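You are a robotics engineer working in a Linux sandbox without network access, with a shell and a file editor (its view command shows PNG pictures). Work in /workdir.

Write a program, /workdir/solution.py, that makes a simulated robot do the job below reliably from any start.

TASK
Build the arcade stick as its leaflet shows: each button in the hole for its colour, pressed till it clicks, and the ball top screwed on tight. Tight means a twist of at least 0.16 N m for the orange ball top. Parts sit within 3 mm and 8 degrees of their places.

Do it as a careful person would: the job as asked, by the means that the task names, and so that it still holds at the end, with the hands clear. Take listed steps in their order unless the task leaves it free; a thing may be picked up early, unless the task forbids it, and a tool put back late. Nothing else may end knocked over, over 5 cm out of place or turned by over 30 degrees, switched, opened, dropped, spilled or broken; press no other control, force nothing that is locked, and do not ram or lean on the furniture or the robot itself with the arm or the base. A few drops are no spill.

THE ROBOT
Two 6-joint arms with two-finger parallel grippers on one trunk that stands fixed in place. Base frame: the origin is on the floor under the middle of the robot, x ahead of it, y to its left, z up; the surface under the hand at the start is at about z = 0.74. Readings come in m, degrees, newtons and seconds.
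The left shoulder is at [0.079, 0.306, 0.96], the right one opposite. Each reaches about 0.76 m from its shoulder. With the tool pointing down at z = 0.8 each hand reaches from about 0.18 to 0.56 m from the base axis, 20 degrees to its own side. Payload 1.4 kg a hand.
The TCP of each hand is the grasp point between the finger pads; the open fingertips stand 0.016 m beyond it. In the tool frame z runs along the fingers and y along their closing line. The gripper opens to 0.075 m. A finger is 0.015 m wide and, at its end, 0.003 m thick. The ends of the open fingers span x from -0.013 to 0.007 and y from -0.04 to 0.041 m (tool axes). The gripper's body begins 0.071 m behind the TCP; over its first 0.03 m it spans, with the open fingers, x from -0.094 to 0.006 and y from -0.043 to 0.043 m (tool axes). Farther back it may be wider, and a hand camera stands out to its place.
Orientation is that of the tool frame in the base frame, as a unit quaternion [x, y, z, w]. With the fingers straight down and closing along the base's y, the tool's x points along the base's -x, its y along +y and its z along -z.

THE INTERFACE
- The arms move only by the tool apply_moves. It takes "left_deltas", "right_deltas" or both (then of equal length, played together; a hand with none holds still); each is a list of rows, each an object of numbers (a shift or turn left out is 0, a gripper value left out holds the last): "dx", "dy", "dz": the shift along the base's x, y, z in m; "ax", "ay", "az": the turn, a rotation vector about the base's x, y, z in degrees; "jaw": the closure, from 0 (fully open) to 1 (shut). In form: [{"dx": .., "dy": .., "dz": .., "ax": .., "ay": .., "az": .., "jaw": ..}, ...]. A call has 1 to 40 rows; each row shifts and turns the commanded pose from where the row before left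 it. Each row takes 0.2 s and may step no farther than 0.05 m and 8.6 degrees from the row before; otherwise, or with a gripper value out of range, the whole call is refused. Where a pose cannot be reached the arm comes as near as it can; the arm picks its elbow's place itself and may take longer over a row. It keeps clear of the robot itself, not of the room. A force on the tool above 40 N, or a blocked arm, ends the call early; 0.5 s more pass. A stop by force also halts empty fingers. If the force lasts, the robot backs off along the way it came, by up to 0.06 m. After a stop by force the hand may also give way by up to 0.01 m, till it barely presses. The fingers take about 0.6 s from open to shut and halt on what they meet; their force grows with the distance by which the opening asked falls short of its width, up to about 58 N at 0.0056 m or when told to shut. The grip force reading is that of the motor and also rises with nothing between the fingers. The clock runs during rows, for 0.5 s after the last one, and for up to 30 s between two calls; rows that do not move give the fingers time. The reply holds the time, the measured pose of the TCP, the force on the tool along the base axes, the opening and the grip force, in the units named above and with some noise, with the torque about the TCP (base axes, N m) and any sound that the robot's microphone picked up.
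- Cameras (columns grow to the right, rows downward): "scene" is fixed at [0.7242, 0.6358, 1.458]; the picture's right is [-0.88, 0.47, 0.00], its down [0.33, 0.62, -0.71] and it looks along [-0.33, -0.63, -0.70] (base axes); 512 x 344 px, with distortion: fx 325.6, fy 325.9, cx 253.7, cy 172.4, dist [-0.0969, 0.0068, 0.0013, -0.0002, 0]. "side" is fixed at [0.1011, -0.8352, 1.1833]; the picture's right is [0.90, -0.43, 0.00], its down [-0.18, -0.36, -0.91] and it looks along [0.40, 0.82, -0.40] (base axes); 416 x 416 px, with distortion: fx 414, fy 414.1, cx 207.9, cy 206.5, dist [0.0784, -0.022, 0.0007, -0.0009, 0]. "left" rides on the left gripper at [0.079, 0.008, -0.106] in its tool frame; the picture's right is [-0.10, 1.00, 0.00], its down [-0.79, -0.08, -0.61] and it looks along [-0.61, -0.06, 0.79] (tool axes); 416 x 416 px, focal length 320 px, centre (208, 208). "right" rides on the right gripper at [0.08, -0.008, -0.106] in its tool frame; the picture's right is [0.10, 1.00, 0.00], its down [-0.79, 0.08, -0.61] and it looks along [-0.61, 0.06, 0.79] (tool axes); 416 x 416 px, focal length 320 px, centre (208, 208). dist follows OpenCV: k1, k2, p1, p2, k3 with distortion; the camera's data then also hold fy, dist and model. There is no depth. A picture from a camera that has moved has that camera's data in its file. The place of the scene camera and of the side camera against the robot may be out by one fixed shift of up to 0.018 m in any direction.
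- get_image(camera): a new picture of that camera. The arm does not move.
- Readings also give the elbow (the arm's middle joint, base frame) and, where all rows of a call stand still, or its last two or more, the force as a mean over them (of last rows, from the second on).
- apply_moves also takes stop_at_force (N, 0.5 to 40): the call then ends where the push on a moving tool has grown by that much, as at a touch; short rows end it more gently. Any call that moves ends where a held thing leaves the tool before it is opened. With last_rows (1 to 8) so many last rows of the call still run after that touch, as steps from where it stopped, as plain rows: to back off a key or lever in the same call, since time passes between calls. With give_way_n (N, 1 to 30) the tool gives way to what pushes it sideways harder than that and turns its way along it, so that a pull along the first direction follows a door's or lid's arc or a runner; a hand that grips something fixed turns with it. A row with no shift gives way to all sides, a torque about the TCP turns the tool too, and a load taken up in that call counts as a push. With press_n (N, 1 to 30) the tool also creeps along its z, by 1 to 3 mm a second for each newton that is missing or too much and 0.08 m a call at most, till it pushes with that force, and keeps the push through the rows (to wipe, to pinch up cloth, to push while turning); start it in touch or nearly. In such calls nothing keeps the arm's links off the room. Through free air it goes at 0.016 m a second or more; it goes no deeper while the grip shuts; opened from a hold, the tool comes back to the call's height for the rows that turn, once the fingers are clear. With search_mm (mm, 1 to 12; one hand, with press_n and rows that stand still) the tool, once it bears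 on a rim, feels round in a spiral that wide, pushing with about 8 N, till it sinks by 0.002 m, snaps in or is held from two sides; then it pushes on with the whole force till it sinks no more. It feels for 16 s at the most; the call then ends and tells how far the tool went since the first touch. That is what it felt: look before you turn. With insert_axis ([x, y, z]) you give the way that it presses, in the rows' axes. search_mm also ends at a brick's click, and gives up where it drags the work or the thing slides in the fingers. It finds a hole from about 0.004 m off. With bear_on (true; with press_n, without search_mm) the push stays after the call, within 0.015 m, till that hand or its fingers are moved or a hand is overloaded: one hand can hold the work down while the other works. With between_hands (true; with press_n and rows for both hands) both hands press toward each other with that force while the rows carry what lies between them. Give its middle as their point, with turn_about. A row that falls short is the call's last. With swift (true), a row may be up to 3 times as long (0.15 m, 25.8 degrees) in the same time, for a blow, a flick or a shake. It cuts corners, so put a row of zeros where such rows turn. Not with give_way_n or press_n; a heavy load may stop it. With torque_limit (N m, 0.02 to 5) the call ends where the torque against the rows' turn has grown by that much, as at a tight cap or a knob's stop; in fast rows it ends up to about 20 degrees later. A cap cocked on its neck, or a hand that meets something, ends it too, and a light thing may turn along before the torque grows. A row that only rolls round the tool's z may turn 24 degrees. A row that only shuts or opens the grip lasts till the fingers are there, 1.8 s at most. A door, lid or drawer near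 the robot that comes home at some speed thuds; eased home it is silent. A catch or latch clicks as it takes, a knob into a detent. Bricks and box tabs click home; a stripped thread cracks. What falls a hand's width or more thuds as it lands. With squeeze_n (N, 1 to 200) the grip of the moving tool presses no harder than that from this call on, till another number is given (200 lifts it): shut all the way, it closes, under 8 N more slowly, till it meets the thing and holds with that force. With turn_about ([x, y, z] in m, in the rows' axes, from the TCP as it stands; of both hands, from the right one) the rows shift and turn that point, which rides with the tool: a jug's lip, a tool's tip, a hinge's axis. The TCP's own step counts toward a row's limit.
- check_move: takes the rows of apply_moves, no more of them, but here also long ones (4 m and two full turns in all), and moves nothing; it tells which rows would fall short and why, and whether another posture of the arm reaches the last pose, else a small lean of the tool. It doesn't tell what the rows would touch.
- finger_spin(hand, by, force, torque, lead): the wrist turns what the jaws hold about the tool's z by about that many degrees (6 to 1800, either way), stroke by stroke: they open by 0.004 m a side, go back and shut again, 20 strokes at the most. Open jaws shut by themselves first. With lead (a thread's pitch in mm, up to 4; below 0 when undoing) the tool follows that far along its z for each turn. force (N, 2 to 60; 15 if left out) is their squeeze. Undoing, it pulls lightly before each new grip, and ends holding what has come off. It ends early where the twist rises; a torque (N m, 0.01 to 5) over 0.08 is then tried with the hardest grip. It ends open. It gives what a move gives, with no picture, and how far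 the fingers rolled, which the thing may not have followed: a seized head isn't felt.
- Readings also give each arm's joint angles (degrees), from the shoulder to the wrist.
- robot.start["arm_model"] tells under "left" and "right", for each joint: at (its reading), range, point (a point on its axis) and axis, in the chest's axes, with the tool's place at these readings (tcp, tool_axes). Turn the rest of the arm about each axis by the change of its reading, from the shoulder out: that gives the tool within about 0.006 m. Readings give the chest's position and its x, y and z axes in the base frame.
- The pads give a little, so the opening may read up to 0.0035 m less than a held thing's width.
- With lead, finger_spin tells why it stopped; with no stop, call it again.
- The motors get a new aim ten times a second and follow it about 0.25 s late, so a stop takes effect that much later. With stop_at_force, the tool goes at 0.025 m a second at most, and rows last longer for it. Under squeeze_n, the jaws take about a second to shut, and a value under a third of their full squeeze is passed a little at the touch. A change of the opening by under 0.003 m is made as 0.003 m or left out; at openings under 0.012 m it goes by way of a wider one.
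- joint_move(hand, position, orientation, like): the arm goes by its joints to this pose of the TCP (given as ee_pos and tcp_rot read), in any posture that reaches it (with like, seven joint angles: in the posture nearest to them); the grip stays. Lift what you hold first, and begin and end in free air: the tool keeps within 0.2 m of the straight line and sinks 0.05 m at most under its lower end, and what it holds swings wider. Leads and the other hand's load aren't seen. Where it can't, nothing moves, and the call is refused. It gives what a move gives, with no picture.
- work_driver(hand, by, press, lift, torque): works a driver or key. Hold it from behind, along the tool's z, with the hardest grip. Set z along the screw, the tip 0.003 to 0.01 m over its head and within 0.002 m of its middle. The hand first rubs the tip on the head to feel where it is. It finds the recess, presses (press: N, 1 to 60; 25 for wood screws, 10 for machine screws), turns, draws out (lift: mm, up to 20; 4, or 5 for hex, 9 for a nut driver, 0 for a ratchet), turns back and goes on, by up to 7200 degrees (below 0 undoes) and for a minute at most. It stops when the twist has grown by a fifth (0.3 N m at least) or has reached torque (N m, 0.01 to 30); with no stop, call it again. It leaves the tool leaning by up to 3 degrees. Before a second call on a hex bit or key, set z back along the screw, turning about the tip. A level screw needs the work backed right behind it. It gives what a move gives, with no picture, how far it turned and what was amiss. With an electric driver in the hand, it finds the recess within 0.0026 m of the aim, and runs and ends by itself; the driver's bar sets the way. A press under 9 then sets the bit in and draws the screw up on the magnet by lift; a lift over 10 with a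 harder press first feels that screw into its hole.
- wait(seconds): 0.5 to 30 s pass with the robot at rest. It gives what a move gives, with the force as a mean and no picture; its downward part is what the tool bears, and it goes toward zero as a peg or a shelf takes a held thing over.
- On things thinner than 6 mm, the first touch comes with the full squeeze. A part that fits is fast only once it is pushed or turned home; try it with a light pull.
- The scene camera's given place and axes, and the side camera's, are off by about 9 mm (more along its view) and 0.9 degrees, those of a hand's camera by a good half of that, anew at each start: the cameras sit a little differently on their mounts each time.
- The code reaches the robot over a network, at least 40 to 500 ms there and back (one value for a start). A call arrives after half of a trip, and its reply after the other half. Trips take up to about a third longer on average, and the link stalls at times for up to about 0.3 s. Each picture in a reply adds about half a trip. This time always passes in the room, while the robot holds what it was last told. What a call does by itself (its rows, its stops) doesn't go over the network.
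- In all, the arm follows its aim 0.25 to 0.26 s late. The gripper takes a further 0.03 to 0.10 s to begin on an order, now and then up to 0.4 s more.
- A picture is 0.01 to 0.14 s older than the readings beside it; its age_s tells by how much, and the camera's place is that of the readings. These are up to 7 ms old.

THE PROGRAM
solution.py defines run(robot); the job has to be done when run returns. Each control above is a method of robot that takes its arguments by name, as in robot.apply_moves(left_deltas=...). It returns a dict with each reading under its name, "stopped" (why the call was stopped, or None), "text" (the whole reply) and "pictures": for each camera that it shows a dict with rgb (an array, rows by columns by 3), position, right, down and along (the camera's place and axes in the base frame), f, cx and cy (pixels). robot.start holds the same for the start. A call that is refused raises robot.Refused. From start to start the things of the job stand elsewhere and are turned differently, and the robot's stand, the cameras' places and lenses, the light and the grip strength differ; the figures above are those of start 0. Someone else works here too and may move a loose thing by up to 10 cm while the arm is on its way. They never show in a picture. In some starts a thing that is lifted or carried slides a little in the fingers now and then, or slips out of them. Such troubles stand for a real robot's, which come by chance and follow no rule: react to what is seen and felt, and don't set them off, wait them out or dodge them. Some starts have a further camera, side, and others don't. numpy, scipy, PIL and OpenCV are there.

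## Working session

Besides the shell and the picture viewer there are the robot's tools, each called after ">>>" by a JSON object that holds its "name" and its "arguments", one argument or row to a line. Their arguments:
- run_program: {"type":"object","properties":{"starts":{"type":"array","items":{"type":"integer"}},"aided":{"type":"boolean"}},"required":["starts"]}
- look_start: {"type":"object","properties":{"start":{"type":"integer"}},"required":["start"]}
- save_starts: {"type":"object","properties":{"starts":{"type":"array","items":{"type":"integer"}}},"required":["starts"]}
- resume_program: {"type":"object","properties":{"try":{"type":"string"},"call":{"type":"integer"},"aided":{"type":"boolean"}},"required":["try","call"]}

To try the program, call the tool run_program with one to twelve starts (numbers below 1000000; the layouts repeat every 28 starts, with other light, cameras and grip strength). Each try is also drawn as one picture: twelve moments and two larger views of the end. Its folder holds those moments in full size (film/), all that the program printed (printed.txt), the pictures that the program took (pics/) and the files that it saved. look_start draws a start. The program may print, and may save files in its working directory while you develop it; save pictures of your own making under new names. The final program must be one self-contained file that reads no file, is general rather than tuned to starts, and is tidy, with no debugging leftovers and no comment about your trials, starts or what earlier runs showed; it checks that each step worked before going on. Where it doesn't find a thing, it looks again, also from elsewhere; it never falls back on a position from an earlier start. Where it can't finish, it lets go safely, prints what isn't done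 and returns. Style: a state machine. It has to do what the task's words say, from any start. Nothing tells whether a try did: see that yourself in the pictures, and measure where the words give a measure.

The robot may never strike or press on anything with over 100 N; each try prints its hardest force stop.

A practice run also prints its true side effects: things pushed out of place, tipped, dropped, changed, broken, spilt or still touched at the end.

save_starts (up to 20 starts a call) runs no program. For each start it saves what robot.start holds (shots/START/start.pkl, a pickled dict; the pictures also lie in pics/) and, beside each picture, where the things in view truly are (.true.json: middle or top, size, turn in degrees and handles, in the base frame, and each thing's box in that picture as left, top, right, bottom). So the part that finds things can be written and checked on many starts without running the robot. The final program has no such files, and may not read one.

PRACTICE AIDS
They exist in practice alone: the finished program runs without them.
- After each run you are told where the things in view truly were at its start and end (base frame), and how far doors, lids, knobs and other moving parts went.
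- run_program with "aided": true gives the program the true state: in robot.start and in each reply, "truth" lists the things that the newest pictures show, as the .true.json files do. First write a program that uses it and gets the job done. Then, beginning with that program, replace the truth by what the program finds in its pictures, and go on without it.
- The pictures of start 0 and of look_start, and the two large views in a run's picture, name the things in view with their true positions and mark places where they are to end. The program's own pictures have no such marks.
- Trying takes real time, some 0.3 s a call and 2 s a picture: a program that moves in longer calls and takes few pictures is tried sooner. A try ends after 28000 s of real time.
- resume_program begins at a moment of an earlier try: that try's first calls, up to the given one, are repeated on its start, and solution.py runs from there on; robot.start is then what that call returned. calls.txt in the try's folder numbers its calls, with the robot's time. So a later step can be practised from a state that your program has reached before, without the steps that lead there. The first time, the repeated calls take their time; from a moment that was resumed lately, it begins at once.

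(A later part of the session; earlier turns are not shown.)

```bash
cd /workdir && cat src/m2_see.py src/m2b_parts.py
```

```text
# ---------------------------------------------------------------------------------------------
# Pictures, and fitting models to them

def camera_pose(picture):
    axes = np.transpose([picture['right'], picture['down'], picture['along']])
    return rigid(Rotation.from_matrix(axes).as_matrix(), picture['position'])


class View:
    """A picture with the pose of its camera; from a hand camera, also with the arm's state."""

    def __init__(self, picture, arm=None):
        self.rgb = np.asarray(picture['rgb'], np.float32)
        self.grey = self.rgb.mean(2)
        self.size = np.array(self.grey.shape[::-1])
        self.focal = np.array([picture['f'], picture.get('fy', picture['f'])])
        self.centre = np.array([picture['cx'], picture['cy']]) - 0.5
        self.distortion = np.array(picture.get('dist', np.zeros(5)), float)
        self.pose, self.arm = camera_pose(picture), arm
        self.hidden, self.field = np.zeros(self.grey.shape, np.uint8), None
        if arm:
            self.q = arm.chain.inverse(self.pose @ invert(arm.given_mount))
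            self.opening = arm.opening
            self.relocate()

    def relocate(self):
        """Takes the camera's pose from the arm's error model, and masks the hand."""
        self.pose = self.arm.camera(self.q)
        self.hidden[:] = 0
        self.hide(carry(self.tool, piece) for piece in hand_pieces(self.opening))

    @property
    def tool(self):
        return self.pose @ invert(self.arm.mount())

    @property
    def eye(self):
        return self.pose[:3, 3]

    def project(self, points):
        """Pixels of points; those behind the camera land far outside the picture."""
        local = (points - self.eye) @ self.pose[:3, :3]
        flat = local[..., :2] / np.maximum(local[..., 2:], 0.2 * length(local)[..., None])
        if self.distortion.any():
            k1, k2, p1, p2, k3 = self.distortion
            x, y = flat[..., 0], flat[..., 1]
            r = np.minimum(x * x + y * y, 1.5)
            gain = 1 + r * (k1 + r * (k2 + r * k3))
            flat = np.stack([x * gain + 2 * p1 * x * y + p2 * (r + 2 * x * x),
                             y * gain + 2 * p2 * x * y + p1 * (r + 2 * y * y)], -1)
        return flat * self.focal + self.centre

    def rays(self, pixels):
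        matrix = np.array([[self.focal[0], 0, self.centre[0]], [0, self.focal[1], self.centre[1]],
                           [0, 0, 1]])
        flat = cv2.undistortPoints(np.reshape(pixels, (-1, 1, 2)).astype(float), matrix,
                                   self.distortion)[:, 0]
        return unit(np.c_[flat, np.ones(len(flat))] @ self.pose[:3, :3].T)

    def on_level(self, pixels, height):
        rays = self.rays(pixels)
        return self.eye + rays * (height - self.eye[2]) / np.minimum(rays[:, 2:], -1e-3)

    def hide(self, pieces):
        """Masks the outlines of convex pieces."""
        for piece in pieces:
            hull = cv2.convexHull(np.rint(self.project(piece) * 8).astype(np.int32))
            cv2.fillConvexPoly(self.hidden, hull, 1, shift=3)

    def frames(self, pixels, margin):
        return ((pixels >= margin) & (pixels <= self.size - 1 - margin)).all(-1)

    def shows(self, pixels, margin):
        """Whether pixels lie in the picture and clear of what is masked."""
        mask = cv2.dilate(self.hidden, np.ones((2 * margin + 1, 2 * margin + 1), np.uint8))
        u, v = np.moveaxis(np.rint(np.clip(pixels, 0, self.size - 1)).astype(int), -1, 0)
        return self.frames(pixels, margin) & (mask[v, u] == 0)


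def sample(image, pixels, smooth=cv2.INTER_CUBIC):
    """The image at an array (n x m x 2) of pixels."""
    return cv2.remap(image, pixels.astype(np.float32), None, smooth,
                     borderMode=cv2.BORDER_REPLICATE)


def profiles(image, pixels, normals, offsets):
    """The image across edges, at offsets along their normals, averaged a little along the edges."""
    across = pixels[:, None] + offsets[..., None] * normals[:, None]
    along = (normals[:, ::-1] * [1, -1])[:, None]
    return sum(sample(image, across + k * along) for k in (-1, 0, 1)) / 3


def peaks(score, offsets):
    """For each row of scores, the index of its peak and the offset there, between the steps."""
    index = np.clip(score.argmax(1), 1, len(offsets) - 2)
    before, at, after = (score[np.arange(len(index)), index + k] for k in (-1, 0, 1))
    fraction = np.clip(0.5 * (before - after) / np.minimum(before - 2 * at + after, -1e-9), -1, 1)
    return index, offsets[index] + fraction * (offsets[1] - offsets[0])


def normals_of(view, points, tangents):
    """Pixels of points on lines, and the lines' normals in the picture."""
    pixels = view.project(points)
    along = unit(view.project(points + 1e-4 * tangents) - pixels)
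    return pixels, along[:, ::-1] * [1, -1]


@dataclass
class Edges:
    """Model points, the pixels where their edges were found, and how many were looked for."""
    points: np.ndarray
    pixels: np.ndarray
    normals: np.ndarray
    sought: int


@dataclass
class Fit(Guess):
    seen: np.ndarray       # the pose as it looks, with the picture's bias
    matched: int
    sought: int
    surprise: float        # how many standard deviations the pose lies from the guess
    score: float = 0.0

    @property
    def share(self):
        return self.matched / max(self.sought, 1)


def fit_model(views, guess, find_edges, reaches, start=None, bias=np.zeros((6, 0))):
    """Fits a model's pose to pictures.

    find_edges(view, pose, reach) looks for the model's edges within so many pixels; it begins
    at start, if that is given. The columns of bias are steps by which the model may seem off.
    """
    pose, doubt = guess.pose if start is None else start, np.c_[guess.doubt, bias]
    count, scales = doubt.shape[1], np.r_[[1 / MM] * 3, [0.5 / DEG] * 3]
    x = np.linalg.lstsq(np.vstack([doubt * scales[:, None], 0.1 * np.eye(count)]),
                        np.r_[step_between(guess.pose, pose) * scales, np.zeros(count)], None)[0]
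    for reach in reaches:
        found = [(view, find_edges(view, pose, reach)) for view in views]
        for scale in (reach / 2, reach / 4, max(reach / 8, 0.35)):
            trials = displaced(guess.pose, (x + 1e-3 * np.eye(count + 1, count, -1)) @ doubt.T)
            misses = np.concatenate([((view.project(carry(trials, edges.points)) - edges.pixels)
                                      * edges.normals).sum(-1) for view, edges in found], 1)
            miss, slope = misses[0], (misses[1:] - misses[0]) / 1e-3
            weighted = slope / (1 + (miss / scale) ** 2) / max(scale, 0.6) ** 2
            information = weighted @ slope.T + np.eye(count)
            x = x - np.linalg.solve(information, weighted @ miss + x)
        pose = displaced(guess.pose, doubt @ x)
    own = guess.doubt.shape[1]
    return Fit(displaced(guess.pose, guess.doubt @ x[:own]),
               guess.doubt @ np.linalg.cholesky(np.linalg.inv(information)[:own, :own]), pose,
               int((abs(miss) < 0.8).sum()), sum(edges.sought for _, edges in found), length(x))


# -- the fingers

def finger_points(points, opening):
    """Points of a finger (mm; y from its pad outward) for both fingers, in the tool's frame."""
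    points = np.array(points, float) * MM + [0, opening / 2, 0]
    return [points, points * [1, -1, 1]]


def hand_pieces(opening):
    """Convex pieces that cover the hand as its camera sees it."""
    tip = [(6, 0, 15.5), (-6, 0, 15.5), (6, 3, 15), (-6, 3, 15), (-10.6, 0, 10), (6, 8.6, -16),
           (6, 0, -16), (-30.3, 0, -20)]
    root = [(6, 8.6, -16), (6, 0, -16), (-30.3, 0, -20), (6, 14.5, -28), (6, 24, -50),
            (6, 32, -72), (6, -2, -72), (-65, 0, -72)]
    body = box_corners((-94, -60, -100), (6, 60, -62)) * MM
    return finger_points(tip, opening) + finger_points(root, opening) + [body]


FINGER_EDGES = [((-30.3, 0, -20), (-10.6, 0, 10), 14), ((-3, 0, 15), (4, 0, 15), 3),
                ((6, 3.8, 8), (6, 8.6, -16), 14), ((5.85, 14.5, -28), (6.3, 23.2, -50), 8)]


def find_finger_edges(view, pose, reach):
    """The outline of the dark fingers against what is brighter."""
    local = np.vstack([np.linspace(a, b, n) for a, b, n in FINGER_EDGES])
    tangents = np.vstack([np.tile(unit(np.subtract(b, a)), (n, 1)) for a, b, n in FINGER_EDGES])
    points = np.vstack(finger_points(local, view.opening))
    tangents = np.vstack([tangents, tangents * [-1, 1, -1]])
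    pixels, normals = normals_of(view, carry(pose, points), tangents @ pose[:3, :3].T)
    offsets = np.arange(-reach - 1, reach + 1.01, 0.25)
    values = profiles(view.grey, pixels, normals, offsets)
    rise = values[:, 8:] - values[:, :-8]
    _, offset = peaks(rise, offsets[4:-4])
    good = rise.max(1) > 8
    return Edges(points[good], (pixels + offset[:, None] * normals)[good], normals[good], len(good))


# -- the case

def case_lines():
    """Points along the light lines printed on the case, with their tangents and widths."""
    rows = []
    for (x, y), radius in RINGS:
        angle = np.linspace(0, 2 * np.pi, int(radius / (0.6 * MM)), endpoint=False)
        c, s, zero = np.cos(angle), np.sin(angle), 0 * angle
        rows.append(np.c_[x + radius * c, y + radius * s, zero, -s, c, zero, zero + 1.2 * MM])
    for first, last, y, width in STRIPES:
        rows.append([(x, y, 0, 1, 0, 0, width) for x in np.arange(first + 5 * MM, last - 4 * MM, 9 * MM)])
    rows = np.vstack(rows)
    return rows[:, :3], rows[:, 3:6], rows[:, 6]


CASE_LINES = case_lines()


def find_case_lines(view, pose, reach):
    points, tangents, widths = CASE_LINES
    places, tangents = carry(pose, points), tangents @ pose[:3, :3].T
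    pixels, normals = normals_of(view, places, tangents)
    sideways = view.project(places + np.cross(tangents, pose[:3, 2]) * widths[:, None] / 2) - pixels
    half = np.maximum(abs((sideways * normals).sum(1)), 1.0)
    seen = view.shows(pixels, margin=4)
    if not seen.any():
        return Edges(points[seen], pixels[seen], normals[seen], 0)
    points, pixels, normals, half = points[seen], pixels[seen], normals[seen], half[seen, None]
    offsets = np.arange(-reach - 0.5, reach + 0.51, 0.5)
    a, b, c, d = (profiles(view.grey, pixels, normals, offsets + k)
                  for k in (-half - 0.8, -half + 0.8, half - 0.8, half + 0.8))
    contrast = np.minimum(b - a, c - d) / (np.maximum(a, d) + 8)
    best, _ = peaks(np.minimum(contrast, 0.6) + 0.05 * contrast - 0.1 * abs(offsets) / reach, offsets)
    near = abs(offsets - offsets[best, None]) <= 1.5
    index, offset = peaks((b - a + c - d) * near, offsets)
    good = contrast[np.arange(len(index)), index] > 0.1
    return Edges(points[good], (pixels + offset[:, None] * normals)[good], normals[good], len(good))


def ridge_image(view):
    """High where the picture has thin, light lines."""
    light = cv2.GaussianBlur(np.log(view.grey + 8), (0, 0), 0.7)
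    ridges = np.minimum(light - cv2.morphologyEx(light, cv2.MORPH_OPEN, np.ones((7, 7))), 0.5)
    return ridges * (view.hidden == 0)


def lock_on_case(view, guess):
    """Tries poses of the case within the doubt; returns those whose rings best meet light lines."""
    ridges = ridge_image(view)
    ridges = cv2.GaussianBlur(ridges, (0, 0), 2) - cv2.GaussianBlur(ridges, (0, 0), 8)
    slide, pad = 20, 64
    ridges = np.pad(cv2.resize(ridges, None, fx=0.5, fy=0.5, interpolation=cv2.INTER_AREA), pad)
    windows = np.lib.stride_tricks.sliding_window_view(ridges, (2 * slide + 1,) * 2)
    points = CASE_LINES[0][CASE_LINES[2] < 2 * MM][::2]
    draws = np.random.default_rng(0).normal(size=(120, guess.doubt.shape[1])) * 1.3
    results = []
    for pose in displaced(guess.pose, np.vstack([0 * draws[0], draws]) @ guess.doubt.T):
        pixels = view.project(carry(pose, points))
        corner = np.rint(pixels / 2 - 0.25).astype(int) + pad - slide
        keep = ((corner >= 0) & (corner < windows.shape[1::-1])).all(1)
        if keep.sum() < 20:
            continue
        score = windows[corner[keep, 1], corner[keep, 0]].sum(0)
        v, u = np.unravel_index(score.argmax(), score.shape)
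        middle = pixels[keep].mean(0)
        old, new = view.rays([middle, middle + 2 * np.array([u - slide, v - slide])])
        swing = transfer(view.eye, pose[:3, 3])[:, 3:] @ np.cross(old, new)
        results.append((score.max(), displaced(pose, swing)))
    return [pose for _, pose in sorted(results, key=lambda result: -result[0])[:3]]


@dataclass
class Sighting:
    """The camera's pose against the case, with its covariance, at some joint readings."""
    q: np.ndarray
    camera: np.ndarray
    noise: np.ndarray


def fit_case(view, case):
    """The case as a hand's view shows it, where it is expected within the guess; or None."""
    origin = case.pose[:3, 3]
    guess = case.widened(transfer(view.eye, origin) @ view.arm.doubt(view.q))
    middle = view.on_level(view.centre, origin[2])[0]
    blur = np.linalg.norm((transfer(origin, middle) @ guess.doubt)[:3])
    if blur < 3 * MM:
        fits = [fit_model([view], guess, find_case_lines, (6, 4, 3, 2, 2))]
    else:
        fits = [fit_model([view], Guess(start, WIDE_DOUBT), find_case_lines, (6, 5, 4, 3, 2, 2))
                for start in lock_on_case(view, guess)]
    return max(fits, key=lambda fit: fit.matched, default=None)


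WIDE_DOUBT = columns(*[15 * MM] * 3, *[4 * DEG] * 3)


def sight_case(view, case):
    """Measures the camera against the case, which is expected within the guess; or None."""
    fit = fit_case(view, case)
    if fit is not None:
        fit = fit_model([view], Guess(fit.pose, WIDE_DOUBT), find_case_lines, (2, 2, 2))
    if fit is None or fit.matched < 70 or fit.share < 0.65:
        return None
    doubt = np.c_[transfer(fit.pose[:3, 3], view.eye) @ fit.doubt, view.arm.play(view.q)]
    return Sighting(view.q, invert(fit.pose) @ view.pose, doubt @ doubt.T)


def fit_fingers(arm, views):
    """Measures the camera's pose on the tool from the outline of the fingers."""
    for view in views:
        view.pose = arm.given_mount
    doubt = transfer(arm.given_mount[:3, 3], np.zeros(3)) * ERROR_SPREAD[MOUNT] * 2
    guesses = [fit_model(views, Guess(shift(*start), doubt), find_finger_edges, (20, 14, 8, 5, 3, 2, 2))
               for start in np.vstack([np.zeros(3), np.eye(3), -np.eye(3)]) * 5 * MM]
    fit = max(guesses, key=lambda f: f.matched)
    for view in views:
        view.relocate()
    if fit.share < 0.3:
        return None
    mount = invert(fit.pose) @ arm.given_mount
    doubt = np.c_[fit.doubt * np.sqrt(len(views)), columns(*[0.1 * MM] * 3, 0, 0, 0)]
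    doubt = transfer(np.zeros(3), mount[:3, 3]) @ doubt
    return mount, np.linalg.inv(np.linalg.cholesky(doubt @ doubt.T))


# -- the parts; each has its origin in the middle of its foot, and z up

INNER_WEIGHT = 0.3      # of an edge within a part's outline, which shade may wipe out


class Shape:
    """What the parts' shapes share: how they can be held, and which poses of them look alike."""

    def __init__(self, width, height, grip, holds, pitches, spins, reversible=False):
        """A hold is: where along x, how far beyond the TCP (both mm) and how unwelcome it is."""
        self.width, self.height, self.middle = width, height, grip * UP
        self.grasps = np.array([tool_pose([along * MM, 0, grip], 0, pitch) @ shift(z=-beyond * MM)
                                for along, beyond, _ in holds for pitch in pitches * DEG])
        self.grasp_costs = np.repeat([cost for _, _, cost in holds], len(pitches))
        self.likes = turn('z', np.linspace(0, 2 * np.pi, spins, endpoint=False))
        if reversible:
            self.likes = np.vstack([self.likes, shift(z=height) @ turn('y', np.pi) @ self.likes])

    def resting(self, pose, level):
        """The pose, raised or lowered till the part lies on that level."""
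        return shift(z=level - carry(pose, self.hull())[..., 2].min(-1)) @ pose


class Turned(Shape):
    """A part that is round about its z, given by its outline (radius, height; mm) from the foot up."""

    def __init__(self, outline, grip, bore=0.0, smooth=()):
        self.outline, self.bore = np.array(outline, float) * MM, bore * MM
        self.radius, height = self.outline.max(0)
        super().__init__(2 * self.radius, height, grip * MM, [(0, 9, 0), (0, 12, 2), (0, 14.5, 5)],
                         np.arange(-180, 180, 5), spins=24, reversible=bore > 0)
        rims = [circle(r, z, max(int(r * 2.4 / MM), 24))
                for r, z in [*self.outline, (self.bore, 0), (self.bore, height)] if r > MM]
        sharp = np.concatenate([np.full(len(rim), k not in smooth) for k, rim in enumerate(rims)])
        self.rims = np.vstack(rims), unit(np.cross(UP, np.vstack(rims))), sharp

    def solids(self, pose):
        return [drum(pose, max(r0, r1), z0, z1)
                for (r0, z0), (r1, z1) in zip(self.outline, self.outline[1:]) if z1 - z0 > MM / 2]

    def hull(self):
        return np.vstack([circle(r, z, 16) for r, z in self.outline])

    def blocks(self, points, directions):
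        """Whether the part lies in the way from each point along its direction."""
        way = points[:, None] + directions[:, None] * np.geomspace(0.7, 45, 30)[:, None] * MM
        radius, heights = length(way[..., :2]), self.outline[:, 1]
        outer = np.interp(way[..., 2], heights + 1e-9 * np.arange(len(heights)), self.outline[:, 0],
                          left=0, right=0)
        return ((radius < outer - 0.05 * MM) & (radius > self.bore + 0.05 * MM)).any(1)

    def edges(self, eye):
        """Points, tangents and weights of the edges seen from a place in the part's frame."""
        points, tangents, sharp = self.rims
        for (r0, z0), (r1, z1) in zip(self.outline, self.outline[1:]):
            if r0 == r1 and z1 - z0 > 3 * MM and length(eye[:2]) > 1.5 * r0:
                heights = np.linspace(z0 + MM, z1 - MM, int((z1 - z0) / (2 * MM)))
                angles = bearing(eye) + np.array([-1, 1]) * np.arccos(r0 / length(eye[:2]))
                sides = np.array([(r0 * np.cos(a), r0 * np.sin(a), z) for a in angles for z in heights])
                points, tangents = np.vstack([points, sides]), np.vstack([tangents, 0 * sides + UP])
                sharp = np.r_[sharp, np.ones(len(sides), bool)]
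        toward = unit(eye - points)
        inner = self.blocks(points, -toward)
        seen = ~self.blocks(points, toward) & (sharp | ~inner)
        return points[seen], tangents[seen], np.where(inner, INNER_WEIGHT, 1)[seen]


class Ball(Turned):
    """A ball with a flat round its threaded hole."""

    def __init__(self, radius, middle):
        angles = np.r_[np.arcsin(-middle / radius), np.arange(-45, 91, 15) * DEG]
        super().__init__(np.c_[radius * np.cos(angles), middle + radius * np.sin(angles)], middle)

    def edges(self, eye):
        toward = eye - self.middle
        sine = self.radius / length(toward)
        frame = Rotation.align_vectors([toward], [UP])[0].as_matrix()
        limb = circle(self.radius * np.sqrt(1 - sine ** 2), self.radius * sine, 60)
        return limb @ frame.T + self.middle, unit(np.cross(UP, limb)) @ frame.T, np.ones(60)


class Bar(Shape):
    """A block, given by its sizes (mm), that is held across its y."""

    def __init__(self, *sizes):
        self.half = np.array(sizes) * MM / 2
        super().__init__(*2 * self.half[1:], 1.25 * self.half[2],
                         [(along, 10, (along / 30) ** 2) for along in range(-60, 61, 20)],
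                         np.arange(-30, 31, 5), spins=2)

    def solids(self, pose):
        return [Solid(pose @ shift(z=self.half[2]), tuple(self.half))]

    def hull(self):
        return self.solids(np.eye(4))[0].corners()

    def edges(self, eye):
        points, tangents, weights, eye = [], [], [], eye - self.half[2] * UP
        for axis, across in enumerate(([1, 2], [0, 2], [0, 1])):
            count = int(np.clip(self.half[axis] / (2 * MM), 6, 30))
            for signs in itertools.product((-1, 1), repeat=2):
                faces_seen = eye[across] * signs > self.half[across]
                if faces_seen.any():
                    line = np.zeros((count, 3))
                    line[:, across] = self.half[across] * signs
                    line[:, axis] = np.linspace(-1, 1, count) * (self.half[axis] - 3 * MM)
                    points.append(line + self.half[2] * UP)
                    tangents.append(np.tile(np.eye(3)[axis], (count, 1)))
                    weights += [INNER_WEIGHT if faces_seen.all() else 1] * count
        return np.vstack(points), np.vstack(tangents), np.array(weights)


def button_shape(body, flange, cap):
    return Turned([(body, 0), (body, 21), (flange, 21), (flange, 23.8), (cap, 25.6), (cap, 29.9),
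                   (cap / 2, 32.2), (0, 33)], grip=22.5, smooth=(1, 6))


BIG_BUTTON = button_shape(14.25, 17.05, 12.55)
SMALL_BUTTON = button_shape(11.5, 13.9, 9.5)
COVER = Turned([(7.05, 0), (7.05, 31.2)], grip=23, bore=4.8)
WASHER = Turned([(21.1, 0), (21.1, 2.5)], grip=1.25, bore=7.8)
BALL = Ball(17.5, 15.5)
REST = Bar(220, 40, 17)


def edge_field(view):
    """For each pixel, the direction (as a doubled angle) and the clearness of its colour edge."""
    if view.field is None:
        smooth = cv2.GaussianBlur(view.rgb, (0, 0), 0.8)
        across, down = (cv2.Sobel(smooth, cv2.CV_32F, *order) / 8 for order in ((1, 0), (0, 1)))
        power = (across ** 2 + down ** 2).sum(2)
        floor = 4 * np.median(power) + (0.025 * smooth.mean(2)) ** 2
        field = np.dstack([(across ** 2 - down ** 2).sum(2), 2 * (across * down).sum(2)])
        view.field = field / (power + floor)[..., None]
    return view.field


def seen_edges(view, shape, pose):
    """The part's edges that the view shows: points on the part, pixels, normals and weights."""
    points, tangents, weights = shape.edges(carry(invert(pose), view.eye[None])[0])
    places = carry(pose, points)
    pixels, normals = normals_of(view, places, tangents @ pose[:3, :3].T)
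    seen = view.shows(pixels, 2)
    if view.arm:
        local = carry(invert(view.tool), places)
        seen |= ((abs(local[:, 1]) < view.opening / 2 + 2 * MM) & view.frames(pixels, 2)
                 & (pixels[:, 1] < 0.8 * view.size[1]))
    return points[seen], pixels[seen], normals[seen], weights[seen]


def doubled(normals):
    return np.c_[normals[:, 0] ** 2 - normals[:, 1] ** 2, 2 * normals[:, 0] * normals[:, 1]]


def edge_score(view, shape, pose):
    """How well (up to 1) the picture bears out the part's edges."""
    _, pixels, normals, weights = seen_edges(view, shape, pose)
    if len(pixels) < 8:
        return 0.0
    field = sample(edge_field(view), pixels[None], cv2.INTER_LINEAR)[0]
    return float((field * doubled(normals)).sum(1) @ weights / (weights.sum() + 3))


def lock_on_part(view, shape, guess, draws, keep=3):
    """Tries poses of a part within the guess; returns those whose edges best meet the picture's."""
    origin, doubt = guess.pose[:3, 3], guess.doubt
    along = unit(origin - view.eye)
    across = doubt[:3] - np.outer(along, along @ doubt[:3])
    spread = np.linalg.norm(across, 2) * view.focal[0] / length(origin - view.eye)
    slide = int(np.clip(3 * spread, 2, 45))
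    field = np.pad(edge_field(view), [(slide, slide)] * 2 + [(0, 0)])
    windows = np.lib.stride_tricks.sliding_window_view(field, (2 * slide + 1,) * 2, (0, 1))
    offsets = np.arange(-slide, slide + 1)
    far = 0.008 * (offsets[:, None] ** 2 + offsets ** 2) / max(spread, 1) ** 2
    steps = np.random.default_rng(0).normal(size=(draws, doubt.shape[1])) * 1.2
    steps[0] = 0
    results = []
    for step, pose in zip(steps, displaced(guess.pose, steps @ doubt.T)):
        pose[:3, 3] = origin + along * ((pose[:3, 3] - origin) @ along)
        points, tangents, weights = shape.edges(carry(invert(pose), view.eye[None])[0])
        pixels, normals = normals_of(view, carry(pose, points), tangents @ pose[:3, :3].T)
        inside = view.frames(pixels, 0)
        if inside.sum() < 8:
            continue
        u, v = np.rint(pixels[inside]).astype(int).T
        pattern = doubled(normals[inside]) * weights[inside, None] / (weights[inside].sum() + 3)
        score = np.einsum('nkij,nk->ij', windows[v, u], pattern.astype(np.float32))
        score = score - far - 0.002 * (step ** 2).sum()
        row, column = np.unravel_index(score.argmax(), score.shape)
        middle = pixels[inside].mean(0)
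        old, new = view.rays([middle, middle + [column - slide, row - slide]])
        reach = length(carry(pose, points[inside]) - view.eye).mean()
        results.append((score.max(), shift(*(new - old) * reach) @ pose))
    return [pose for _, pose in sorted(results, key=lambda result: -result[0])[:keep]]


def edge_finder(shape):
    def find_edges(view, pose, reach):
        points, pixels, normals, _ = seen_edges(view, shape, pose)
        if not len(points):
            return Edges(points, pixels, normals, 0)
        offsets = np.arange(-reach - 1.5, reach + 1.51, 0.5)
        values = profiles(view.rgb, pixels, normals, offsets)
        steps = length(values[:, 4:] - values[:, :-4])
        offsets = offsets[2:-2]
        summit = (steps >= np.roll(steps, 1, 1)) & (steps >= np.roll(steps, -1, 1))
        summit[:, [0, -1]] = False
        best = (steps * summit * np.exp(-0.7 * (offsets / reach) ** 2)).argmax(1)
        _, offset = peaks(steps * (abs(offsets - offsets[best, None]) < 0.6), offsets)
        found = pixels + offset[:, None] * normals
        field = sample(edge_field(view), found[None], cv2.INTER_LINEAR)[0]
        good = summit.any(1) & ((field * doubled(normals)).sum(1) > 0.25)
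        return Edges(points[good], found[good], normals[good], len(good))
    return find_edges


def fit_part(view, shape, guess, draws=30):
    """The pose of a part that is expected within the guess, with its edge score.

    A part's distance is told by its size, which blur and glare make look a little off.
    """
    bias = np.r_[(guess.pose[:3, 3] - view.eye) * 0.2 * MM / max(shape.width, shape.height), 0, 0, 0]
    fits = [fit_model([view], guess, edge_finder(shape), (2.5, 2, 1.5, 1.5), start, bias[:, None])
            for start in lock_on_part(view, shape, guess, draws) or [guess.pose]]
    for fit in fits:
        fit.score = edge_score(view, shape, fit.seen)
    return max(fits, key=lambda fit: fit.score - 0.004 * fit.surprise ** 2)
```

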